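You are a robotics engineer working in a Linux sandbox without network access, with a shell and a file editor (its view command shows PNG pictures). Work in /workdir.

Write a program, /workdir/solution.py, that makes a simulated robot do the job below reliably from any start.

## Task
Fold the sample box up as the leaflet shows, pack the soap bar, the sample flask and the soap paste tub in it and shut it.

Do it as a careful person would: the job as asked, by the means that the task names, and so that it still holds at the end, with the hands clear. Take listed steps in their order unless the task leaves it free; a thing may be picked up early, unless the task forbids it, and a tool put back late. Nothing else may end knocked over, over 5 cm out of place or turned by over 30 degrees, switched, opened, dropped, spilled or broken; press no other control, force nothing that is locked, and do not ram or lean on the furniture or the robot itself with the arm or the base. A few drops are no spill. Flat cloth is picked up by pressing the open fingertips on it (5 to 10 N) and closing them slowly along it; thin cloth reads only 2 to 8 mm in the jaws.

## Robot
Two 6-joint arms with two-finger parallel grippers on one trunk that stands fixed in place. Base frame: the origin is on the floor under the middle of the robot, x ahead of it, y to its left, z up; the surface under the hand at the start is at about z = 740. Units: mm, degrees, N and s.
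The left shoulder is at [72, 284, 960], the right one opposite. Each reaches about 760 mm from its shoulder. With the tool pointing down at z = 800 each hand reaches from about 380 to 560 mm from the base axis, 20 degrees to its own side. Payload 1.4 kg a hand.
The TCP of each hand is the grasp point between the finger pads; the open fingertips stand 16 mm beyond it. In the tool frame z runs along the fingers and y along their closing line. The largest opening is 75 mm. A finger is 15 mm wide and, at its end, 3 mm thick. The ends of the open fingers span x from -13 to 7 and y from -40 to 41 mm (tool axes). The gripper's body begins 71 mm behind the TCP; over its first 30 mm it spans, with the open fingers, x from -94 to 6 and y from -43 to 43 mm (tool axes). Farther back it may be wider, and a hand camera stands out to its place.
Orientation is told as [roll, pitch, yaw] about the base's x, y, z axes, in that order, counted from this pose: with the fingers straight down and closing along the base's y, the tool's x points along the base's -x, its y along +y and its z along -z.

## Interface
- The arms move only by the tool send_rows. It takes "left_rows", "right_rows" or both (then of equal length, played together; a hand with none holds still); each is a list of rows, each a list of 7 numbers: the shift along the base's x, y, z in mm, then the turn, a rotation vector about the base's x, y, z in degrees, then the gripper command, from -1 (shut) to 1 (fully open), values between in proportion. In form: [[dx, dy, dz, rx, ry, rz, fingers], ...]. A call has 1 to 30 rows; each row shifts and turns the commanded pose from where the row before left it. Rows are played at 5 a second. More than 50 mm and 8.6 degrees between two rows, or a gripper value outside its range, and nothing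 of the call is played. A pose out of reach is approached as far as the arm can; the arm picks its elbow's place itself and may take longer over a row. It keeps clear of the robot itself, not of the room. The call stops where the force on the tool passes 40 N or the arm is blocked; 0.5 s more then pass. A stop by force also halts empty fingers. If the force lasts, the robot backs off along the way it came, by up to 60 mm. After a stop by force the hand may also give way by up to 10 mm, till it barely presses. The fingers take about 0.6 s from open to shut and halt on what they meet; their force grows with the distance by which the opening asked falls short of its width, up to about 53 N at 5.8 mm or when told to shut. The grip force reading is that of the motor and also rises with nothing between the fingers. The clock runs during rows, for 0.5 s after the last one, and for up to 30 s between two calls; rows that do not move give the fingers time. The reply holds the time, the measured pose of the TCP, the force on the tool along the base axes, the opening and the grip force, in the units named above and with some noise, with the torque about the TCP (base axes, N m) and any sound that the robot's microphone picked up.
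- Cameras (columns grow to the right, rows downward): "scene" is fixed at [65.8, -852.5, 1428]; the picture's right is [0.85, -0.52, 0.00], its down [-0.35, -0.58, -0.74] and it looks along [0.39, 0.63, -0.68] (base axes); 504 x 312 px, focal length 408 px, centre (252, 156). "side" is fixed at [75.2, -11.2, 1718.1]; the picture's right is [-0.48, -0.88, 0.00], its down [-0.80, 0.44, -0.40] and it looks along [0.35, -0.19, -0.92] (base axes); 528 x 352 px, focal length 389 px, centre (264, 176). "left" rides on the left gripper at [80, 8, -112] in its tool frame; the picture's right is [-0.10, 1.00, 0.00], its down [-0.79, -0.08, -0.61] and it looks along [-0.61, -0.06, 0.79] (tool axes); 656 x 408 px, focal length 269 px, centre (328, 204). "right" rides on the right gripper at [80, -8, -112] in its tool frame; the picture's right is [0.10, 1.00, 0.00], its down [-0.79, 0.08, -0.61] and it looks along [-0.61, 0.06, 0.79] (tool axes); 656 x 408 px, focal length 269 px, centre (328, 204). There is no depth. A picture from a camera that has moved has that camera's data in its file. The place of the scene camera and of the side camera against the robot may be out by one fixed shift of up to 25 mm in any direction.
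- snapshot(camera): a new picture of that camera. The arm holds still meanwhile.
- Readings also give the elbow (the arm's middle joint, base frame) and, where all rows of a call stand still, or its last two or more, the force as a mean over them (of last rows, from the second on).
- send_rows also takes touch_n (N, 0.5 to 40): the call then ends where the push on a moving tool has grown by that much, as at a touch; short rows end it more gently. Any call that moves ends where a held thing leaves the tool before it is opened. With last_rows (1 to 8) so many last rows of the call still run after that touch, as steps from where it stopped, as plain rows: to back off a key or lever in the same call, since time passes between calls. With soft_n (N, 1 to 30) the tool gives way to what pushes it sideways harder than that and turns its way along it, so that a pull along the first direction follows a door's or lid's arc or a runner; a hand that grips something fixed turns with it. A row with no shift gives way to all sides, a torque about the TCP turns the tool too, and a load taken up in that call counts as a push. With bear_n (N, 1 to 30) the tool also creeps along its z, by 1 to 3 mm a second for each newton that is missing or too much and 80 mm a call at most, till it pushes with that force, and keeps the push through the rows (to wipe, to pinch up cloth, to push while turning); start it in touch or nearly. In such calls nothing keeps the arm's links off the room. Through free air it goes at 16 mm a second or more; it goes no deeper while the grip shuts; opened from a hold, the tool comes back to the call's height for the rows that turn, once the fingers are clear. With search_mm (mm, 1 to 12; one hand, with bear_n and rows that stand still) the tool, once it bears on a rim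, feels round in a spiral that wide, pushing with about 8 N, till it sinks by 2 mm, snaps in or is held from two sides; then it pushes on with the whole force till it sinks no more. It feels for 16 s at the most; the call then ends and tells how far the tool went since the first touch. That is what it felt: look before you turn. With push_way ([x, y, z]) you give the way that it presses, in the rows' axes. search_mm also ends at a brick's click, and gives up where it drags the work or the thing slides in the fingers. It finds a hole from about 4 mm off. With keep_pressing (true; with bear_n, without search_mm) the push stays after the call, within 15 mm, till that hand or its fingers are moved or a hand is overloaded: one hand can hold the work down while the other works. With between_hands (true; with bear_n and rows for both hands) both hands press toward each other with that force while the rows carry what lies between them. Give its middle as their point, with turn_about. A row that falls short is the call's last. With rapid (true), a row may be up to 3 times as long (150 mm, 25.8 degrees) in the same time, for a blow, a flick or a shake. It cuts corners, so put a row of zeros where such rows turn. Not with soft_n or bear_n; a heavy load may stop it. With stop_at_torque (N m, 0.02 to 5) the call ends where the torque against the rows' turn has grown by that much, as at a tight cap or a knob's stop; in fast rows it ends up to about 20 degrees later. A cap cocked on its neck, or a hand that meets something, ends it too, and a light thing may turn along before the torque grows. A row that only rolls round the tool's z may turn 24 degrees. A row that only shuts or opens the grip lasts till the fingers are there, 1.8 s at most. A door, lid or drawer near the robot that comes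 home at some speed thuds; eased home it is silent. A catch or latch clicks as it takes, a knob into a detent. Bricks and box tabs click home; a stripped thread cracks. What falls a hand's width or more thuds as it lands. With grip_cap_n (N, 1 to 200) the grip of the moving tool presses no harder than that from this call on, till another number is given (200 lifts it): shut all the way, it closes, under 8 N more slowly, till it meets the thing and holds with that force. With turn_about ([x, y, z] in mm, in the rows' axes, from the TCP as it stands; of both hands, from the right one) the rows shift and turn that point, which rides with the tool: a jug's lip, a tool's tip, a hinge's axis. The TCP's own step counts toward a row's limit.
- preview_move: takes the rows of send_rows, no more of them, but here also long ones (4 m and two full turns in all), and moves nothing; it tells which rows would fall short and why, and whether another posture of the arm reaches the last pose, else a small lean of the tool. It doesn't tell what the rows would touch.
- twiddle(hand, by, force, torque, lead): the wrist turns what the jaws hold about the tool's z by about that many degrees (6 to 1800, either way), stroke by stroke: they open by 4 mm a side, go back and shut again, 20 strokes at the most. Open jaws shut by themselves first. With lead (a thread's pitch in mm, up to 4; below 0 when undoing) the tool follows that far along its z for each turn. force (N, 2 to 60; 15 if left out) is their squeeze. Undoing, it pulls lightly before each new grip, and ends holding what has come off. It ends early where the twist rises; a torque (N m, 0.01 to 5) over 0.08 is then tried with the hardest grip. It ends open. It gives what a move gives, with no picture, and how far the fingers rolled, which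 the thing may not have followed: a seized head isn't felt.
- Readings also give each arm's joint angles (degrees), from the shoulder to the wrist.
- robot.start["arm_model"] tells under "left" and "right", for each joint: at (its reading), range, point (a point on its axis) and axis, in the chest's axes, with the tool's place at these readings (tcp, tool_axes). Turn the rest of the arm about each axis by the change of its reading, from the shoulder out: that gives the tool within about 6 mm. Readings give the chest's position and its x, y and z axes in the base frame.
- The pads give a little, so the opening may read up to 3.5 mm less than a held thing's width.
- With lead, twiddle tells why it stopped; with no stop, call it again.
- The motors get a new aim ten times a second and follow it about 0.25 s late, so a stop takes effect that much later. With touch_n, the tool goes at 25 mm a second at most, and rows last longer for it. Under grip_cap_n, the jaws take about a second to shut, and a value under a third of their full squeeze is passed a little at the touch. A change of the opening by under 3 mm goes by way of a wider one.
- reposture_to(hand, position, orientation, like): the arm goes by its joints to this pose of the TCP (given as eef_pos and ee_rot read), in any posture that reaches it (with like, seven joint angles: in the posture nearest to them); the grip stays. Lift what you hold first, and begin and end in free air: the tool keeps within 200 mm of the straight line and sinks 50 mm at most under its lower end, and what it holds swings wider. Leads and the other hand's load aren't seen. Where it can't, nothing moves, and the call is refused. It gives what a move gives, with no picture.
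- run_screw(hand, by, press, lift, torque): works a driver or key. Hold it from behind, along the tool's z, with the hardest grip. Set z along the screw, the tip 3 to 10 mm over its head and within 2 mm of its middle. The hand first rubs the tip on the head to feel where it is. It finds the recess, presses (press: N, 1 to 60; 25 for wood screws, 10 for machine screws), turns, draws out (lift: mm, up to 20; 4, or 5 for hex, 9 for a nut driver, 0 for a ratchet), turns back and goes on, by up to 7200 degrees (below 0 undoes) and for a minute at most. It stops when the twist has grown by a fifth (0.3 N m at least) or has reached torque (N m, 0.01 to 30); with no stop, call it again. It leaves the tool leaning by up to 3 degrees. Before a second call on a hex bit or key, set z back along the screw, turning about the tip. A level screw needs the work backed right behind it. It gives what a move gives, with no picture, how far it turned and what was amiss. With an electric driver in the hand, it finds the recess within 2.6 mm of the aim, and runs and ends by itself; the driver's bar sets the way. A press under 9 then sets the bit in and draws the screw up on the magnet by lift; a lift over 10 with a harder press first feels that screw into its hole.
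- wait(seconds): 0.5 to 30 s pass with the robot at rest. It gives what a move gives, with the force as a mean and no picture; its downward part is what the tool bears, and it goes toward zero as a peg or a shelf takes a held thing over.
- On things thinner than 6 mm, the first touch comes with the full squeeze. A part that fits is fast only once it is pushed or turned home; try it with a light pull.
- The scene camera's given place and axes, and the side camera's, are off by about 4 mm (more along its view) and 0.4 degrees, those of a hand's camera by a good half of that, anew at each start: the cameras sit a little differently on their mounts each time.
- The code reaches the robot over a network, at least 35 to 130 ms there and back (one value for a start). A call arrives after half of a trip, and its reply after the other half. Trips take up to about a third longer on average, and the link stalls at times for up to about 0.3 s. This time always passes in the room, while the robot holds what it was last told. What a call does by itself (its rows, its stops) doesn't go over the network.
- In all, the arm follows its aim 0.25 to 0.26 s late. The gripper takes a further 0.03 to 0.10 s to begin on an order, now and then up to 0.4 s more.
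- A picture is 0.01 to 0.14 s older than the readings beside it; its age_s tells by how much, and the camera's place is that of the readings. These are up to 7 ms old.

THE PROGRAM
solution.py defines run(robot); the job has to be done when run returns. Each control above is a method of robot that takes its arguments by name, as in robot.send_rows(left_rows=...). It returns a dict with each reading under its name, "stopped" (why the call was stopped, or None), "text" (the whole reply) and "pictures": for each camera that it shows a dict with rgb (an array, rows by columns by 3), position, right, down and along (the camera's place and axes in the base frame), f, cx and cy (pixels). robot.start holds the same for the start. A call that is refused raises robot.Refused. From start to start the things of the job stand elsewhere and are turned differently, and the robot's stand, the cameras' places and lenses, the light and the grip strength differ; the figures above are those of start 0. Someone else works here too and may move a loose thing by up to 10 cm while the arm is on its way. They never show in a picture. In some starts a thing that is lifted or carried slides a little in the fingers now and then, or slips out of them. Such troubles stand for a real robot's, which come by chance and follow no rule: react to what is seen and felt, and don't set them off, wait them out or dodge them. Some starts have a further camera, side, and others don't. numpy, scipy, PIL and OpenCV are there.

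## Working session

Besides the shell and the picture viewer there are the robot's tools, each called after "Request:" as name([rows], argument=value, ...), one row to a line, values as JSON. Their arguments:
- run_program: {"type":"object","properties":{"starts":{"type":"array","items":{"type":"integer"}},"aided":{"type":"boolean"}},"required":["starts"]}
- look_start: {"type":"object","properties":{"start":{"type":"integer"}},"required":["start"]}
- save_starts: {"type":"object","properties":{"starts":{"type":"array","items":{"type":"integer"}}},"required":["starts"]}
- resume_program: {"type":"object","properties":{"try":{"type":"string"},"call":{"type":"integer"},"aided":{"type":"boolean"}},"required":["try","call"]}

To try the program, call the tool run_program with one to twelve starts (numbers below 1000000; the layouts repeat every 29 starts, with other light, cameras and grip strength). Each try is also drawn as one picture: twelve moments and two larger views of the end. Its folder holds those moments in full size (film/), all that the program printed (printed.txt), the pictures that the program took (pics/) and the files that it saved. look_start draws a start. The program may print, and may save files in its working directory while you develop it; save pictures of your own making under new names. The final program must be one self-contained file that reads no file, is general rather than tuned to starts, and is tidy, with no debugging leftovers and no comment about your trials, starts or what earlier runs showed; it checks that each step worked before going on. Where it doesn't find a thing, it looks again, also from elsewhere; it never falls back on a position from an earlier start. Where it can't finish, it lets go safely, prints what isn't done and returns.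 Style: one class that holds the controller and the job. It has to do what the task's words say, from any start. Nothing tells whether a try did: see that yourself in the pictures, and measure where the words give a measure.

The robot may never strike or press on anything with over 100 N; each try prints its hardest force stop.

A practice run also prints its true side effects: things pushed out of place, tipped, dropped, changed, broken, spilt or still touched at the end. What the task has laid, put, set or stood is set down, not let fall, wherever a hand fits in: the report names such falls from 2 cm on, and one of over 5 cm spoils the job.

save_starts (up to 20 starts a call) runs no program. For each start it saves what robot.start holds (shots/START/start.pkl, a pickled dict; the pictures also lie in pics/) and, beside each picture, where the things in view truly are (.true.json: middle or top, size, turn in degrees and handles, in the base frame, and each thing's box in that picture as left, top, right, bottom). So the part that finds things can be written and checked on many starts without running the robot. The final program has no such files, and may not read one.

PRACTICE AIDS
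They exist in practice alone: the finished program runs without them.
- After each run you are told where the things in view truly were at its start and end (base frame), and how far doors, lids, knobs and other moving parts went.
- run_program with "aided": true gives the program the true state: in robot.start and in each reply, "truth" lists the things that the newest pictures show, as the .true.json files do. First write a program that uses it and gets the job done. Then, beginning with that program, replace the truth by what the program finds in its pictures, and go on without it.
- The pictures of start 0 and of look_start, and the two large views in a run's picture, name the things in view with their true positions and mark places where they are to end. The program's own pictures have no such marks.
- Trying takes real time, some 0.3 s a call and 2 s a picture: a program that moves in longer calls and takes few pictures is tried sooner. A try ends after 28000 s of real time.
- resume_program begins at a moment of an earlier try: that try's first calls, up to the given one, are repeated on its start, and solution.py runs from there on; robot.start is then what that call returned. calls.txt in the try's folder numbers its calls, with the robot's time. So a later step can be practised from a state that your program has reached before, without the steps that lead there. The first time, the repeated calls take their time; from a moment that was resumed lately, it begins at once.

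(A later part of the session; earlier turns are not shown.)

```bash
cd /workdir; ls; ls src dev; wc -l src/*
```

```text
dev
pics
runs
shots
solution.py
src
start0
tmp
dev:
a1.py
a2.py
a3.py
a4.py
a5.py
a6.py
a7.py
a8.py
a9.py
blk.py
build.py
devtail.py
dry.py
e1.py
e10.py
e11.py
e2.py
e3.py
e4.py
e5.py
e6.py
e7.py
e8.py
e9.py
f0.py
f1.py
f2.py
f3.py
f4.py
f5.py
f6.py
f7.py
fing.py
fing2.py
fit0.py
fr.py
front_across.txt
g1.py
g2.py
g3.py
geo0.py
h1.py
h2.py
h3.py
h4.py
k
kin.py
kin0.py
l
lay.py
lib.py
lib0.py
mont.py
mv.py
old_stick.txt
s1.py
s2.py
s3.py
s4.py
s5.py
src_ctx3
sub.py
tables.pkl
true.pkl
v.py
z.py

src:
00_head.py
03_vision.py
05_strokes.py
08_class.py
10_motion.py
20_calib.py
30_plan.py
40_fold.py
45_front.py
  269 src/00_head.py
   68 src/03_vision.py
   63 src/05_strokes.py
    3 src/08_class.py
  152 src/10_motion.py
  187 src/20_calib.py
  117 src/30_plan.py
  147 src/40_fold.py
   29 src/45_front.py
 1035 total
```

```bash
cd /workdir; cat src/00_head.py src/05_strokes.py src/08_class.py
```

```text
"""Folds the sample box, packs the three soap samples in it and shuts it."""
from types import SimpleNamespace

import cv2
import numpy as np
from scipy.optimize import least_squares
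from scipy.spatial import cKDTree
from scipy.spatial.transform import Rotation

HANDS = ("left", "right")
SIGN = {"left": 1, "right": -1}
OTHER = {"left": "right", "right": "left"}
EX, EY, EZ = np.eye(3)
DOWN = np.diag([-1.0, 1.0, -1.0, 1.0])
TABLE = 740.0
CARD = 2.8
TIP = 16.0
HOLD = 20.0
PRESS = 23.0
BITE = 14.0
SPANS = {"front wall": 57.0}
LONGEST_LEAD = 125.0
FREE = np.zeros(3)
STIFFNESS = np.array([80.0, 80, 80, 10, 10, 10])
FRICTION = np.array([0.43, 0.66, 0.88, 0.97, 0.78, 0.75])
LOAD_FRICTION = np.array([0, 0.073, 0, 0, 0, 0])
SAG = np.array([0, 0.025, 0.02, 0, 1.1, 0])
JOINT_RANGE = np.array([[-148, 173], [-88, 118], [2, 175], [-88, 88], [2, 178], [-118, 118]], float)
LINKS = ((20, 0, 0), (0, 0, 264), (245, 0, 60), (74, 0, 0), (0, 0, 0), (166.3 + TIP, 0, -44))
BODY = [(np.eye(4), (-50, -450, 790), (170, 450, 870)), (np.eye(4), (0, -45, 0), (105, 45, 1800)),
        (np.eye(4), (0, 240, 860), (120, 360, 1010)), (np.eye(4), (0, -360, 860), (120, -240, 1010))]
REST = np.array([-10.0, -12, 95, 80, 90, 0])
FINGER_BALLS = np.array([(-6, 12, -66, 13), (-45, 12, -68, 12), (-84, 12, -78, 12), (-2, 6, -38, 8), (-24, 5, -38, 7)], float)
HAND_BALLS = np.array([(x, y, -89, 14) for x in (-11, -47, -83) for y in (-32, 0, 32)]
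                      + [(-44, 0, z, 30) for z in (-120, -150, -182)] + [(30, 0, -137, 12), (84, 0, -134, 22)], float)
ARM_BALLS = {1: np.array([(0, 0, z, 42) for z in (140, 200, 264)], float),
             2: np.array([(x, 0, 60, 36) for x in (60, 110, 155, 200, 245)], float),
             3: np.array([(74, 0, 72, 40), (35, 0, 25, 32)], float)}

CELL, MAP = 7, 170
# The free part of the mat, from the middle of the leaflet; x points to the wall behind it.
MAT = np.array([(100, -545), (100, -210), (-96, -210), (-96, 210), (100, 210), (100, 535), (-450, 535), (-450, -545)], float)
# Each panel: its parent, the middle of its crease, the way it lies from there, its half length and its width.
PANELS = {
    "left side": ("floor", (-91.5, 0), 180, 78.2, 49), "right side": ("floor", (91.5, 0), 0, 78.2, 49),
    "left front ear": ("left side", (-115.8, -78.2), -90, 22.7, 58.8),
    "right front ear": ("right side", (115.8, -78.2), -90, 22.7, 58.8),
    "left back ear": ("left side", (-115.8, 78.2), 90, 22.7, 55.3),
    "right back ear": ("right side", (115.8, 78.2), 90, 22.7, 55.3),
    "front wall": ("floor", (0, -81.5), -90, 90.5, 49.1), "wall top": ("front wall", (0, -130.6), -90, 87, 6.8),
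    "inner wall": ("wall top", (0, -137.4), -90, 87, 45.8), "back wall": ("floor", (0, 81.5), 90, 90.5, 49),
    "lid": ("back wall", (0, 130.5), 90, 87, 152.9), "lid flap": ("lid", (0, 283.4), 90, 80, 40.1),
    "left lid wing": ("lid", (-87, 207), 180, 69, 39), "right lid wing": ("lid", (87, 207), 0, 69, 39)}
FRONT = ("front wall", "wall top", "inner wall", "left front ear", "right front ear")
# Half of the flat blank's outline, from the middle of its floor; the lid lies toward +y.
OUTLINE = np.array([
    (0, -183.2), (32.5, -183.2), (34.5, -186.2), (66.5, -186.2), (68.5, -183.2), (87, -183.2), (87, -138),
    (np.nan, np.nan), (93, -137), (129, -137), (138.5, -115), (138.5, -78.2), (140.5, -78.2), (140.5, 78.2),
    (138.5, 78.2), (138.5, 109), (128.7, 133.5), (93, 133.5), (np.nan, np.nan), (93.9, 137.9), (101.5, 142.7),
    (109, 150.7), (115, 159.3), (120.5, 169.5), (126, 183), (126, 261.4), (87, 276), (np.nan, np.nan),
    (80.4, 283.4), (71, 323.5), (0, 323.5)])
# Silhouette of one open finger as its hand's camera sees it, from the TCP in tool axes.
FINGER = np.array([
    (6, 61.4, -59.2), (6, 61.5, -51.7), (6, 52.1, -28.9), (6, 44.7, -11.2), (6, 40.1, 15), (6, 37.5, 15.6),
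    (-5.2, 37.5, 16), (-19.1, 37.5, 0.2), (-35.7, 37.5, -25.2)])


def unit(v):
    v = np.asarray(v, float)
    return v / np.maximum(np.linalg.norm(v, axis=-1, keepdims=True), 1e-9)


def turn(axis, degrees):
    """Pose, or poses, turned about a unit axis through the origin."""
    x, y, z = axis
    cross = np.array([[0, -z, y, 0], [z, 0, -x, 0], [-y, x, 0, 0], [0, 0, 0, 0]])
    angle = np.radians(np.asarray(degrees, float))[..., None, None]
    return np.eye(4) + np.sin(angle) * cross + (1 - np.cos(angle)) * (cross @ cross)


def frame(rotation=np.eye(3), origin=(0, 0, 0)):
    pose = np.eye(4)
    pose[:3, :3], pose[:3, 3] = rotation[:3, :3], origin
    return pose


def shift(x, y, z):
    pose = np.tile(np.eye(4), np.broadcast(x, y, z).shape + (1, 1))
    pose[..., 0, 3], pose[..., 1, 3], pose[..., 2, 3] = x, y, z
    return pose


def grid(*ranges):
    """All combinations of the ranges' values, as one flat array for each range."""
    return [part.ravel().astype(float) for part in np.meshgrid(*ranges, indexing="ij")]


def inverse(pose):
    return np.linalg.inv(pose)


def carry(pose, points):
    """A point or a row of points, taken along by a pose or by each of many poses."""
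    points = np.asarray(points, float)
    origin = pose[..., :3, 3] if points.ndim == 1 else pose[..., None, :3, 3]
    return points @ np.swapaxes(pose[..., :3, :3], -1, -2) + origin


def gap(start, end):
    """Shift and rotation vector (degrees) that lead from one pose to another."""
    spin = Rotation.from_matrix(end[:3, :3] @ start[:3, :3].T).as_rotvec(degrees=True)
    return np.r_[end[:3, 3] - start[:3, 3], spin]


def nudge(pose, step):
    """The pose after a shift and a turn about its own origin."""
    angle = np.linalg.norm(step[3:])
    return frame(turn(unit(step[3:]), angle) @ pose, pose[:3, 3] + step[:3])


def on_table(x, y, yaw):
    return shift(x, y, TABLE) @ turn(EZ, yaw)


def joint_axes(hand):
    return -SIGN[hand] * EZ, EY, EY, EY, SIGN[hand] * EZ, -SIGN[hand] * EX


def links(hand, q):
    """Poses of an arm's six links, each from its joint, and last that of the fingertips."""
    pose, poses = shift(60, 300 * SIGN[hand], 960), []
    for axis, angle, link in zip(joint_axes(hand), np.moveaxis(q - (0, 0, 90, 0, 90, 0), -1, 0), LINKS):
        poses.append(pose @ turn(axis, angle))
        pose = poses[-1] @ shift(*link)
    return poses + [pose @ turn(EY, 90)]


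def forward(hand, q):
    return links(hand, q)[-1]


def joints_for(hand, pose):
    """Joint angles for fingertip poses; out of reach, the elbow comes out under its range."""
    side = SIGN[hand]
    x, y, z = np.moveaxis(carry(pose, (-44, 0, -166.3 - TIP)) - (60, 300 * side, 960), -1, 0)
    yaw = np.arctan2(y, x)
    local = turn(EZ, -np.degrees(yaw)) @ pose
    pitch = (np.arctan2(-local[..., 2, 2], local[..., 0, 2]) + np.pi / 2) % (2 * np.pi) - np.pi / 2
    swing = np.arcsin(np.clip(local[..., 1, 2], -1, 1))
    out, up = np.hypot(x, y) - 20 - 74 * np.cos(pitch), z + 74 * np.sin(pitch)
    upper, fore = 264.0, np.hypot(245, 60)
    cosine = (out ** 2 + up ** 2 - upper ** 2 - fore ** 2) / (2 * upper * fore)
    bend = np.arccos(np.clip(cosine, -1, 1)) - np.arccosh(np.maximum(cosine, 1))
    shoulder = np.arctan2(out, up) - np.arctan2(fore * np.sin(bend), upper + fore * np.cos(bend))
    elbow = bend + np.arctan2(60, 245)
    rest = turn(EZ, -np.degrees(swing)) @ turn(EY, -np.degrees(pitch)) @ local
    return np.degrees(np.stack([-side * yaw, shoulder, elbow, pitch - shoulder - elbow + np.pi / 2,
                                np.pi / 2 + side * swing, -side * np.arctan2(rest[..., 2, 1], rest[..., 1, 1])], -1))


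def leeway(q):
    """Degrees left to the nearest joint limit or to the stretched elbow."""
    return np.minimum(np.minimum(q - JOINT_RANGE[:, 0], JOINT_RANGE[:, 1] - q).min(-1), (q[..., 2] - 24) / 2)


def joint_torque(hand, poses, point, force):
    """Torque in N m on each joint from a force at a point."""
    return np.stack([(np.cross(pose[..., :3, :3] @ axis, point - pose[..., :3, 3]) * force).sum(-1)
                     for pose, axis in zip(poses, joint_axes(hand))], -1) / 1000


def lead_for(hand, q, force, at=0):
    """How far the command has to lead the joints to push with a force, and the share of it that they are given."""
    poses = links(hand, q)
    lead = np.degrees(joint_torque(hand, poses, carry(poses[6], at * EY), force) / STIFFNESS)
    share = LONGEST_LEAD / np.maximum(np.linalg.norm(carry(forward(hand, q + lead) - poses[6], -TIP * EZ), axis=-1), LONGEST_LEAD)
    return lead * share[..., None], share


def weight_torque(hand, q):
    """Rough torque of the arm's own weight on each joint."""
    poses = links(hand, q)
    points = np.array(poses)[:, :3, 3]
    centres = (points[1] + points[2]) / 2, (points[2] + points[3]) / 2, points[4], points[4] + 70 * poses[6][:3, 2]
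    return sum(joint_torque(hand, poses, centre, -weight * EZ) * (np.arange(6) <= link)
               for link, centre, weight in zip((1, 2, 3, 4), centres, (13.7, 9.8, 7.8, 6.9)))


def hand_balls(tip, width):
    """Balls (centre, radius) that cover a gripper and its camera, but for the ends of the fingers."""
    fingers = [carry(tip @ shift(0, side * width / 2, 0), FINGER_BALLS[:, :3] * (1, side, 1)) for side in (1, -1)]
    return (np.concatenate(fingers + [carry(tip, HAND_BALLS[:, :3])], -2),
            np.r_[FINGER_BALLS[:, 3], FINGER_BALLS[:, 3], HAND_BALLS[:, 3]])


def arm_balls(hand, q, width):
    poses = links(hand, q)
    parts = [hand_balls(poses[6], width)] + [(carry(poses[link], balls[:, :3]), balls[:, 3]) for link, balls in ARM_BALLS.items()]
    return np.concatenate([centres for centres, _ in parts], -2), np.concatenate([radii for _, radii in parts])


def block_distance(points, block):
    """Distance of points from a block, given as its pose with its lowest and highest corner."""
    pose, low, high = block
    local = (points - pose[:3, 3]) @ pose[:3, :3]
    beyond = np.maximum(low - local, local - high)
    return np.linalg.norm(np.maximum(beyond, 0), axis=-1) + np.minimum(beyond.max(-1), 0)


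def clearance(balls, blocks):
    """Least distance between a set of balls, or each of many sets, and some blocks."""
    centres, radii = balls
    return np.min([(block_distance(centres, block) - radii).min(-1) for block in blocks], 0, initial=999)


def ball_distance(balls, others):
    """Least distance between each set of balls and one other set."""
    (centres, radii), (points, sizes) = balls, others
    squares = (centres ** 2).sum(-1)[..., None] - 2 * centres @ points.T + (points ** 2).sum(-1)
    return (np.sqrt(np.abs(squares)) - radii[:, None] - sizes).min((-1, -2))


def flat_crease(name):
    """A crease's frame on the flat blank: x along it, y toward its panel, z up."""
    _, middle, way, _, _ = PANELS[name]
    return shift(*middle, CARD / 2) @ turn(EZ, way - 90)


def folded(angles):
    """For each panel, the pose that takes it from the flat blank to where the folds put it."""
    poses = {"floor": np.eye(4)}
    for name, (parent, *_) in PANELS.items():
        poses[name] = poses[parent] @ flat_crease(name) @ turn(EX, angles[name]) @ inverse(flat_crease(name))
    return poses


def project(view, camera, points):
    """Pixels of points as a camera at the given pose sees them."""
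    local = (points - camera[:3, 3]) @ camera[:3, :3]
    return local[..., :2] / np.maximum(local[..., 2:], 1) * view["f"] + (view["cx"] - 0.5, view["cy"] - 0.5)


def unproject(view, camera, pixels, height):
    """Points at a height that the pixels show."""
    flat = (np.asarray(pixels, float) - (view["cx"] - 0.5, view["cy"] - 0.5)) / view["f"]
    rays = flat @ camera[:3, :2].T + camera[:3, 2]
    return camera[:3, 3] + rays * (height - camera[2, 3]) / np.minimum(rays[..., 2:], -1e-3)


def sample(image, pixels, outside=np.nan):
    grid = np.asarray(pixels, np.float32).reshape(-1, pixels.shape[-2], 2)
    values = cv2.remap(image, grid, None, cv2.INTER_LINEAR, borderValue=(outside,) * 3)
    return values.reshape(pixels.shape[:-1] + image.shape[2:])


def outline_points(spacing):
    """Points along the flat blank's upper edge, with their outward normals."""
    points, normals = [], []
    for a, b in zip(OUTLINE, OUTLINE[1:]):
        length = np.linalg.norm(b - a)
        if length > 6:
            way, count = (b - a) / length, max(1, int(length / spacing))
            for along in (np.arange(count) + 0.5) / count * (length - 2) + 1:
                points.append((*(a + along * way), CARD))
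                normals.append((way[1], -way[0], 0))
    mirror = np.array([-1, 1, 1])
    return np.r_[points, points * mirror], np.r_[normals, normals * mirror]


def make_stroke(bases, base_costs, grips, keys, touches=()):
    """What a hand has to do: for one base and one grip, its fingertips pass base @ key @ grip for all keys.

    A key is a pose, an opening and a push in the base's axes; grips come with their costs.
    """
    poses, widths, pushes = (np.array(part, float) for part in zip(*keys))
    return SimpleNamespace(bases=np.array(bases), base_costs=np.array(base_costs), grips=grips[0], grip_costs=grips[1],
                           keys=poses, widths=widths, pushes=pushes, touches=touches)


def jaw_grips(pitches=range(-40, 41, 10)):
    """Hands that point down and close along y, pitched about that line."""
    pitch, flip = grid(pitches, (0, 180))
    return shift(0, 0, 5.5 * np.abs(np.sin(np.radians(pitch)))) @ turn(EY, pitch) @ turn(EZ, flip) @ DOWN, (pitch / 30) ** 2


def pad_grips(width, leans):
    """Open jaws, given by the end of the pad on their +y side (on the other, for a width below zero)."""
    (grips, costs), leans = jaw_grips(), np.array(leans)
    return (turn(EX, leans)[:, None] @ shift(0, -width / 2, 0) @ grips).reshape(-1, 4, 4), ((leans[:, None] / 40) ** 2 + costs).ravel()


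def stick_grips(leans, yaws=range(0, 360, 45)):
    """Shut hands that point down or lean in any direction."""
    lean, way, yaw = grid(leans, range(0, 360, 30), yaws)
    keep = (lean > 0) | (way == 0)
    return (turn(EZ, way) @ turn(EY, lean) @ turn(EZ, yaw - way) @ DOWN)[keep], (lean[keep] / 40) ** 2


def hold_stroke(spots):
    """Pressing the shut fingertips on one of some spots (x, y, z, cost) of the box."""
    x, y, z, cost = np.array(spots, float).T
    return make_stroke(shift(x, y, z), cost, stick_grips((0, 20, 40), range(0, 360, 60)), [(np.eye(4), 0, -HOLD * EZ)])


def lift_pose(tilt, width, height=0):
    """Jaws across a panel, tilted about the fingertip that stands in its crease."""
    return shift(0, 0, height) @ turn(EX, tilt) @ shift(0, width / 2, 0)


def pinch_pose(length, width):
    """Upright jaws that hold a panel between a pad on its edge and a fingertip on its face."""
    angle = np.arctan2(BITE, max(width - 2, 0))
    return shift(0, length * np.cos(angle) + (CARD - max(width, CARD)) / 2, max(1, length * np.sin(angle) - BITE))


def view_stroke(target, distances, width=75):
    """Holding the hand's camera on a point of the box."""
    grips, costs = stick_grips((0, 20, 40), range(0, 360, 30))
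    distances = np.array(distances, float)
    grips = grips[:, None] @ shift(0.42 * distances - 80, 0, 128 - 0.91 * distances)
    grips, costs = grips.reshape(-1, 4, 4), np.repeat(costs, len(distances))
    high = grips[:, 2, 3] + target[2] - width / 2 * np.abs(grips[:, 2, 1]) > 45
    return make_stroke([shift(*target)], [0], (grips[high], costs[high]), [(np.eye(4), width, FREE)])


def furniture(table, margin):
    """The leaflet, two walls and the things on the next table, as blocks."""
    blocks = [(table @ shift(-96, 0, 0) @ turn(EY, 36), (0, -215, 0), (200, 215, 330)), (table, (100, -999, -700), (999, 999, 999)),
              (table, (-999, 535, -700), (999, 999, 999)), (table, (-380, -999, -700), (999, -565, 170))]
    return [(pose, np.subtract(low, margin), np.add(high, margin)) for pose, low, high in blocks]


class BoxPacker:
    """The controller of both arms and the job that they do."""
```

```bash
cd /workdir; cat src/10_motion.py src/30_plan.py
```

```text
    def __init__(self, robot):
        self.robot = robot
        self.reading = robot.start
        self.box = None
        self.sightings = []
        self.angles = dict.fromkeys(PANELS, 0.0)
        self.room = []
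        self.items = {}
        self.whites = {}
        self.arms = {}
        for hand in HANDS:
            side = SIGN[hand]
            right = unit((-0.0975 * side, 0.9952, 0))
            down = unit(np.cross((-0.6091, -0.0597 * side, 0.7908), right))
            q = self.read_joints(hand)
            self.arms[hand] = SimpleNamespace(
                sent=self.read_pose(hand), aim=q, width=self.reading[hand + "_width"], way=np.zeros(6),
                trim=np.zeros(6), push=np.zeros(4), last=q, play=np.zeros(6), error=np.zeros(22), stand=np.eye(4),
                mount=frame(np.c_[right, down, np.cross(right, down)], (79.6, 7.8 * side, -112.1 - TIP)))

    # ---- the arms

    def read_pose(self, hand):
        rotation = Rotation.from_euler("xyz", self.reading[hand + "_ee_rot"], degrees=True).as_matrix()
        return frame(rotation, self.reading[hand + "_eef_pos"]) @ DOWN

    def read_joints(self, hand):
        return joints_for(hand, self.read_pose(hand) @ shift(0, 0, TIP))

    @staticmethod
    def error_terms(hand, q, play):
        """How an arm's zero errors, give under weight and play enter its true joint angles."""
        load = weight_torque(hand, q) - (0, 9, 5, 0, 0, 0)
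        return np.c_[np.eye(6), np.diag(load)[:, 1:5], -np.diag(play)]

    def true_joints(self, hand):
        arm, q = self.arms[hand], self.read_joints(hand)
        return q + self.error_terms(hand, q, arm.play) @ arm.error[:16]

    def tip(self, hand):
        """Where the fingertips truly are."""
        return self.pose_at(hand, self.true_joints(hand))

    def aim(self, hand):
        """Where the fingertips were last sent."""
        return self.pose_at(hand, self.arms[hand].aim)

    def pose_at(self, hand, q):
        return self.arms[hand].stand @ forward(hand, q)

    def joints(self, hand, pose):
        return joints_for(hand, inverse(self.arms[hand].stand) @ pose)

    def row(self, hand, q, width, push):
        """The row that brings the true joints to q, leading each joint by its friction."""
        arm = self.arms[hand]
        arm.way = np.clip(arm.way + (q - arm.aim) / 0.2, -1, 1)
        arm.trim = arm.trim * np.exp(-np.abs(q - arm.aim) / 3)
        arm.aim, arm.width, arm.push = q, width, push
        weight = weight_torque(hand, q)
        lead = lead_for(hand, q, push[:3], push[3])[0] + (FRICTION + LOAD_FRICTION * weight) * arm.way - SAG * weight + arm.trim
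        motor = q - self.error_terms(hand, q - arm.error[:6], arm.way) @ arm.error[:16] + lead
        motor = np.clip(motor, JOINT_RANGE[:, 0] + (1, 1, 18, 1, 1, 1), JOINT_RANGE[:, 1] - 1)
        pose = forward(hand, motor) @ shift(0, 0, -TIP)
        step = gap(arm.sent, pose)
        step /= max(1, np.linalg.norm(step[:3]) / 49.5, np.linalg.norm(step[3:]) / 8.5)
        arm.sent = nudge(arm.sent, step)
        return [*map(float, step), float(np.clip(width / 37.5 - 1, -1, 1))]

    def play(self, tracks, **options):
        """Plays lists of (joints, opening), one entry a row, for one hand or both together."""
        count = max(map(len, tracks.values()))
        for first in range(0, count, 30):
            rows = {hand + "_rows": [self.row(hand, *track[min(i, len(track) - 1)])
                                     for i in range(first, min(first + 30, count))]
                    for hand, track in tracks.items()}
            self.note(self.robot.send_rows(**rows, **options))
            if self.reading["stopped"] or "hand out of reach" in self.reading["text"]:
                self.recover(tracks)
                return False
        return True

    def recover(self, halted):
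        """Gives both arms a known command again after a stop; a hand that held still presses on as before."""
        for hand, arm in self.arms.items():
            arm.sent = self.read_pose(hand)
            try:
                self.note(self.robot.reposture_to(hand=hand, position=list(self.reading[hand + "_eef_pos"]),
                                                  orientation=list(self.reading[hand + "_ee_rot"])))
            except self.robot.Refused:
                pass
        for hand, arm in self.arms.items():
            push, arm.push = arm.push, np.zeros(4)
            arm.aim, arm.way = self.true_joints(hand), np.zeros(6)
            if hand not in halted and push[:3].any():
                self.move(hand, push=push[:3])

    def note(self, reading):
        self.reading = reading
        for hand, arm in self.arms.items():
            q = self.read_joints(hand)
            moved = np.abs(q - arm.last) > 0.15
            arm.play = np.clip(arm.play + moved * (q - arm.last) / 0.2, -1, 1)
            arm.last = np.where(moved, q, arm.last)

    def track(self, hand, poses, width=None, speed=60, push=(0, 0, 0), at=0):
        """Rows along straight lines through fingertip poses, at a speed in mm a second.

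        The push (N, at a place along the closing line) builds up evenly on the way.
        """
        arm = self.arms[hand]
        width, push = arm.width if width is None else width, np.r_[push, at]
        poses = [self.aim(hand), *poses]
        steps = [gap(a, b) for a, b in zip(poses, poses[1:])]
        times = np.cumsum([0] + [max(np.linalg.norm(s[:3]) * 5 / speed, np.linalg.norm(s[3:]) / min(6, speed / 8), 1e-3)
                                 for s in steps])
        count = np.ceil(max(times[-1], np.linalg.norm((push - arm.push)[:3]) / 4))
        rows = []
        for part in np.arange(1, count + 1) / count:
            i = min(np.searchsorted(times, part * times[-1]) - 1, len(steps) - 1)
            pose = nudge(poses[i], steps[i] * (part * times[-1] - times[i]) / (times[i + 1] - times[i]))
            rows.append((self.joints(hand, pose), width, arm.push + part * (push - arm.push)))
        return rows

    def move(self, hand, *poses, width=None, speed=60, push=(0, 0, 0), at=0, **options):
        return self.play({hand: self.track(hand, poses or [self.aim(hand)], width, speed, push, at)}, **options)

    def swing(self, hand, stops, width):
        """Takes an arm through sets of joint angles by turning all joints evenly."""
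        arm, rows = self.arms[hand], []
        for start, end in zip([arm.aim, *stops], stops):
            fine = forward(hand, np.linspace(start, end, 6))
            steps = np.array([gap(a, b) for a, b in zip(fine, fine[1:])])
            count = 5 * max(np.linalg.norm(steps[:, :3], axis=1).max() / 32, np.linalg.norm(steps[:, 3:], axis=1).max() / 7.5)
            rows += [*np.linspace(start, end, int(count) + 2)[1:], end]
        self.play({hand: [(q, width, np.zeros(4)) for q in rows]})

    def grip(self, hand, width, **options):
        self.play({hand: [(self.arms[hand].aim, width, self.arms[hand].push)]}, **options)

    def settle(self, hand, within=1.0, tries=3):
        """Trims the command, in free air, till the fingertips rest on their aim."""
        arm = self.arms[hand]
        for _ in range(tries):
            if np.linalg.norm(gap(self.tip(hand), self.aim(hand))[:3]) < within:
                break
            miss = arm.aim - self.true_joints(hand)
            back = miss * np.sign(arm.way) < -0.1
            arm.trim = np.where(back, -0.15 * np.sign(miss), np.clip(arm.trim + 0.8 * miss, -3, 3))
            arm.way = np.where(np.abs(miss) > 0.1, np.sign(miss), arm.way)
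            self.play({hand: [(arm.aim, arm.width, arm.push)] * 2})

    # ---- planning

    def crease(self, name):
        """A crease's frame in the box, as the panels now stand."""
        return folded(self.angles)[PANELS[name][0]] @ flat_crease(name)

    def loose_blocks(self, box, but=()):
        """The raised panels and the samples, as blocks."""
        poses, blocks = folded(self.angles), []
        for name, (_, _, _, half, width) in PANELS.items():
            pose = poses[name] @ flat_crease(name)
            if name not in but and max(pose[2, 3], carry(pose, width * EY)[2]) > 12:
                blocks.append((box @ pose, (-half, 0, -CARD / 2), (half, width, CARD / 2)))
        return blocks + [(item.pose, -item.size / 2, item.size / 2) for name, item in self.items.items() if name not in but]

    def room_left(self, balls, blocks):
        """Room between an arm and the robot's body, the furniture and some more blocks."""
        return np.minimum(clearance(balls, BODY + self.room + blocks), (balls[0][..., 2] - balls[1]).min(-1) - TABLE)

    def ways_for(self, hand, stroke, box):
        """The ways in which a hand can do a stroke, the best first."""
        poses = box @ stroke.bases[:, None, None] @ stroke.keys @ stroke.grips[:, None]
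        q = self.joints(hand, poses)
        free = leeway(q).min(-1) * (np.abs(np.diff(q, axis=-2)).max((-1, -2), initial=0) < 110)
        base, grip = np.nonzero(free > 5)
        if not len(base):
            return []
        q, poses = q[base, grip], poses[base, grip]
        pushing = np.any(stroke.pushes, 1)
        lead, share = lead_for(hand, q[:, pushing], carry(box @ stroke.bases[base] * (1, 1, 1, 0), stroke.pushes[pushing]))
        every = np.concatenate([q, q[:, pushing] + lead], 1)
        free = np.minimum(free[base, grip], leeway(every).min(-1) + 3)
        centres, radii = arm_balls(hand, every, np.r_[stroke.widths, stroke.widths[pushing]])
        inside = (inverse(self.table) @ poses)[..., 0, 3] - MAT[:, 0].min() - stroke.widths / 2 - 6
        room = np.min([self.room_left((centres[:, :len(pushing)], radii), self.loose_blocks(box, stroke.touches)).min(-1),
                       clearance((centres, radii), BODY).min(-1) + 4,
                       inside.min(-1, where=stroke.pushes[:, 2] < -9, initial=99)], 0)
        cost = (stroke.base_costs[base] + stroke.grip_costs[grip] + 4 * (1 - share).sum(-1)
                + 3 * np.clip(1 - free / 15, 0, 1) ** 2 + 3 * np.clip(1 - room / 20, 0, 1) ** 2)
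        return [SimpleNamespace(hand=hand, base=stroke.bases[base[i]], grip=stroke.grips[grip[i]], cost=cost[i], q=q[i],
                                balls=(centres[i].reshape(-1, 3), np.tile(radii, every.shape[1])))
                for i in np.argsort(cost) if room[i] > 4 and free[i] > 5]

    def plan(self, stroke, box, spots=None):
        """The best way to do a stroke; with spots, also the way for the other hand to hold the box down on one."""
        best = None
        for hand in HANDS:
            ways = self.ways_for(hand, stroke, box)[:25]
            if ways and spots is not None:
                holds = self.ways_for(OTHER[hand], hold_stroke(spots), box)
                holds = holds[:40] + holds[40::len(holds) // 80 + 1]
                ways = [self.with_hold(way, holds) for way in ways[:5] + ways[5::4]] if holds else []
            best = min(filter(None, ways + [best]), key=lambda way: way.cost, default=None)
        return best

    @staticmethod
    def with_hold(way, holds):
        apart = ball_distance((np.array([hold.balls[0] for hold in holds]), holds[0].balls[1]), way.balls)
        cost = [hold.cost for hold in holds] + 5 * np.clip(1 - apart / 70, 0, 1) ** 2 + 99 * (apart < 30)
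        way.hold, way.cost = holds[cost.argmin()], way.cost + cost.min()
        return way if cost.min() < 99 else None

    def card_points(self):
        """Points along the edges of all panels as they now stand, in the box."""
        poses = folded(self.angles)
        x, y = grid((-1, -0.5, 0, 0.5, 1), (0.5, 1))
        return np.concatenate([carry(poses[name] @ flat_crease(name), np.c_[x * half, y * width, 0 * x])
                               for name, (_, _, _, half, width) in PANELS.items()])

    def box_room(self, boxes):
        """Room between the box at each of some poses and the things round it, or the table's edge."""
        points = self.card_points()
        blocks = BODY[1:2] + self.room + self.loose_blocks(self.box, PANELS)
        support = carry(inverse(self.table) @ boxes, [(0, 0, 0), (0, 120, 0)])[..., 0] - MAT[:, 0].min() - (80, 40)
        return np.minimum(clearance((carry(boxes, points), 0), blocks), support.min(-1))

    def box_places(self):
        """Poses to which the box can be slid, the nearest first."""
        x, y, yaw = grid(range(-365, -150, 25), range(-315, 250, 35), range(-60, 61, 12))
        boxes = self.table @ shift(x, y, 0) @ turn(EZ, yaw)
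        boxes, room = boxes[self.box_room(boxes) > 4], self.box_room(self.box)
        steps = [gap(self.box, box) for box in boxes]
        for i in np.argsort([np.linalg.norm(step * (1, 1, 1, 2.5, 2.5, 2.5)) for step in steps]):
            if self.box_room(np.array([nudge(self.box, part * steps[i]) for part in (0.2, 0.4, 0.6, 0.8)])).min() > min(0, room - 2):
                yield boxes[i]

    def travel(self, hand, goal, width=None):
        """Takes an arm to joint angles on a way round all that is known to be there."""
        arm, other = self.arms[hand], self.arms[OTHER[hand]]
        width = arm.width if width is None else width
        blocks = self.loose_blocks(self.box) if self.box is not None else []
        others = arm_balls(OTHER[hand], other.aim, other.width)

        def room(q):
            centres, radii = arm_balls(hand, q, max(width, arm.width))
            tips = carry(forward(hand, q), np.outer((1, -1), max(width, arm.width) / 2 * EY))
            balls = np.concatenate([centres, tips], -2), np.r_[radii, 8, 8]
            return np.minimum(self.room_left(balls, blocks), ball_distance(balls, others) - 10)

        def length(starts, ends):
            q = np.linspace(*np.broadcast_arrays(starts, ends), 16)
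            spare = np.min([room(end) - 3 + np.abs(q - end).max(-1) / 3 for end in (arm.aim, goal)], 0)
            lack = np.maximum(np.minimum(spare, 22) - room(q), 0).max(0)
            return np.linalg.norm((q[-1] - q[0]) * (1, 1, 1, 0.6, 0.6, 0.4), axis=-1) + 100 * lack

        stops = [goal]
        if length(arm.aim, goal) > np.linalg.norm(goal - arm.aim) + 1:
            part, up, back = grid((0, 0.3, 0.7, 1), (40, 100, 170, 240), (0, 0.5))
            between = arm.aim + np.outer(part, goal - arm.aim)
            nodes = joints_for(hand, shift(0, 0, up) @ forward(hand, between + np.outer(back, (0, 1, 1, 1, 1, 0)) * (REST - between)))
            nodes = np.clip(nodes, JOINT_RANGE[:, 0] + (5, 5, 35, 5, 5, 5), JOINT_RANGE[:, 1] - 5)
            first, last = length(arm.aim, nodes), length(nodes, goal)
            a, b = np.array(grid(np.argsort(first)[:12], np.argsort(last)[:12]), int)
            best = np.argmin(first[a] + length(nodes[a], nodes[b]) + last[b])
            stops = [nodes[a[best]], nodes[b[best]], goal]
        self.swing(hand, stops, width)
```

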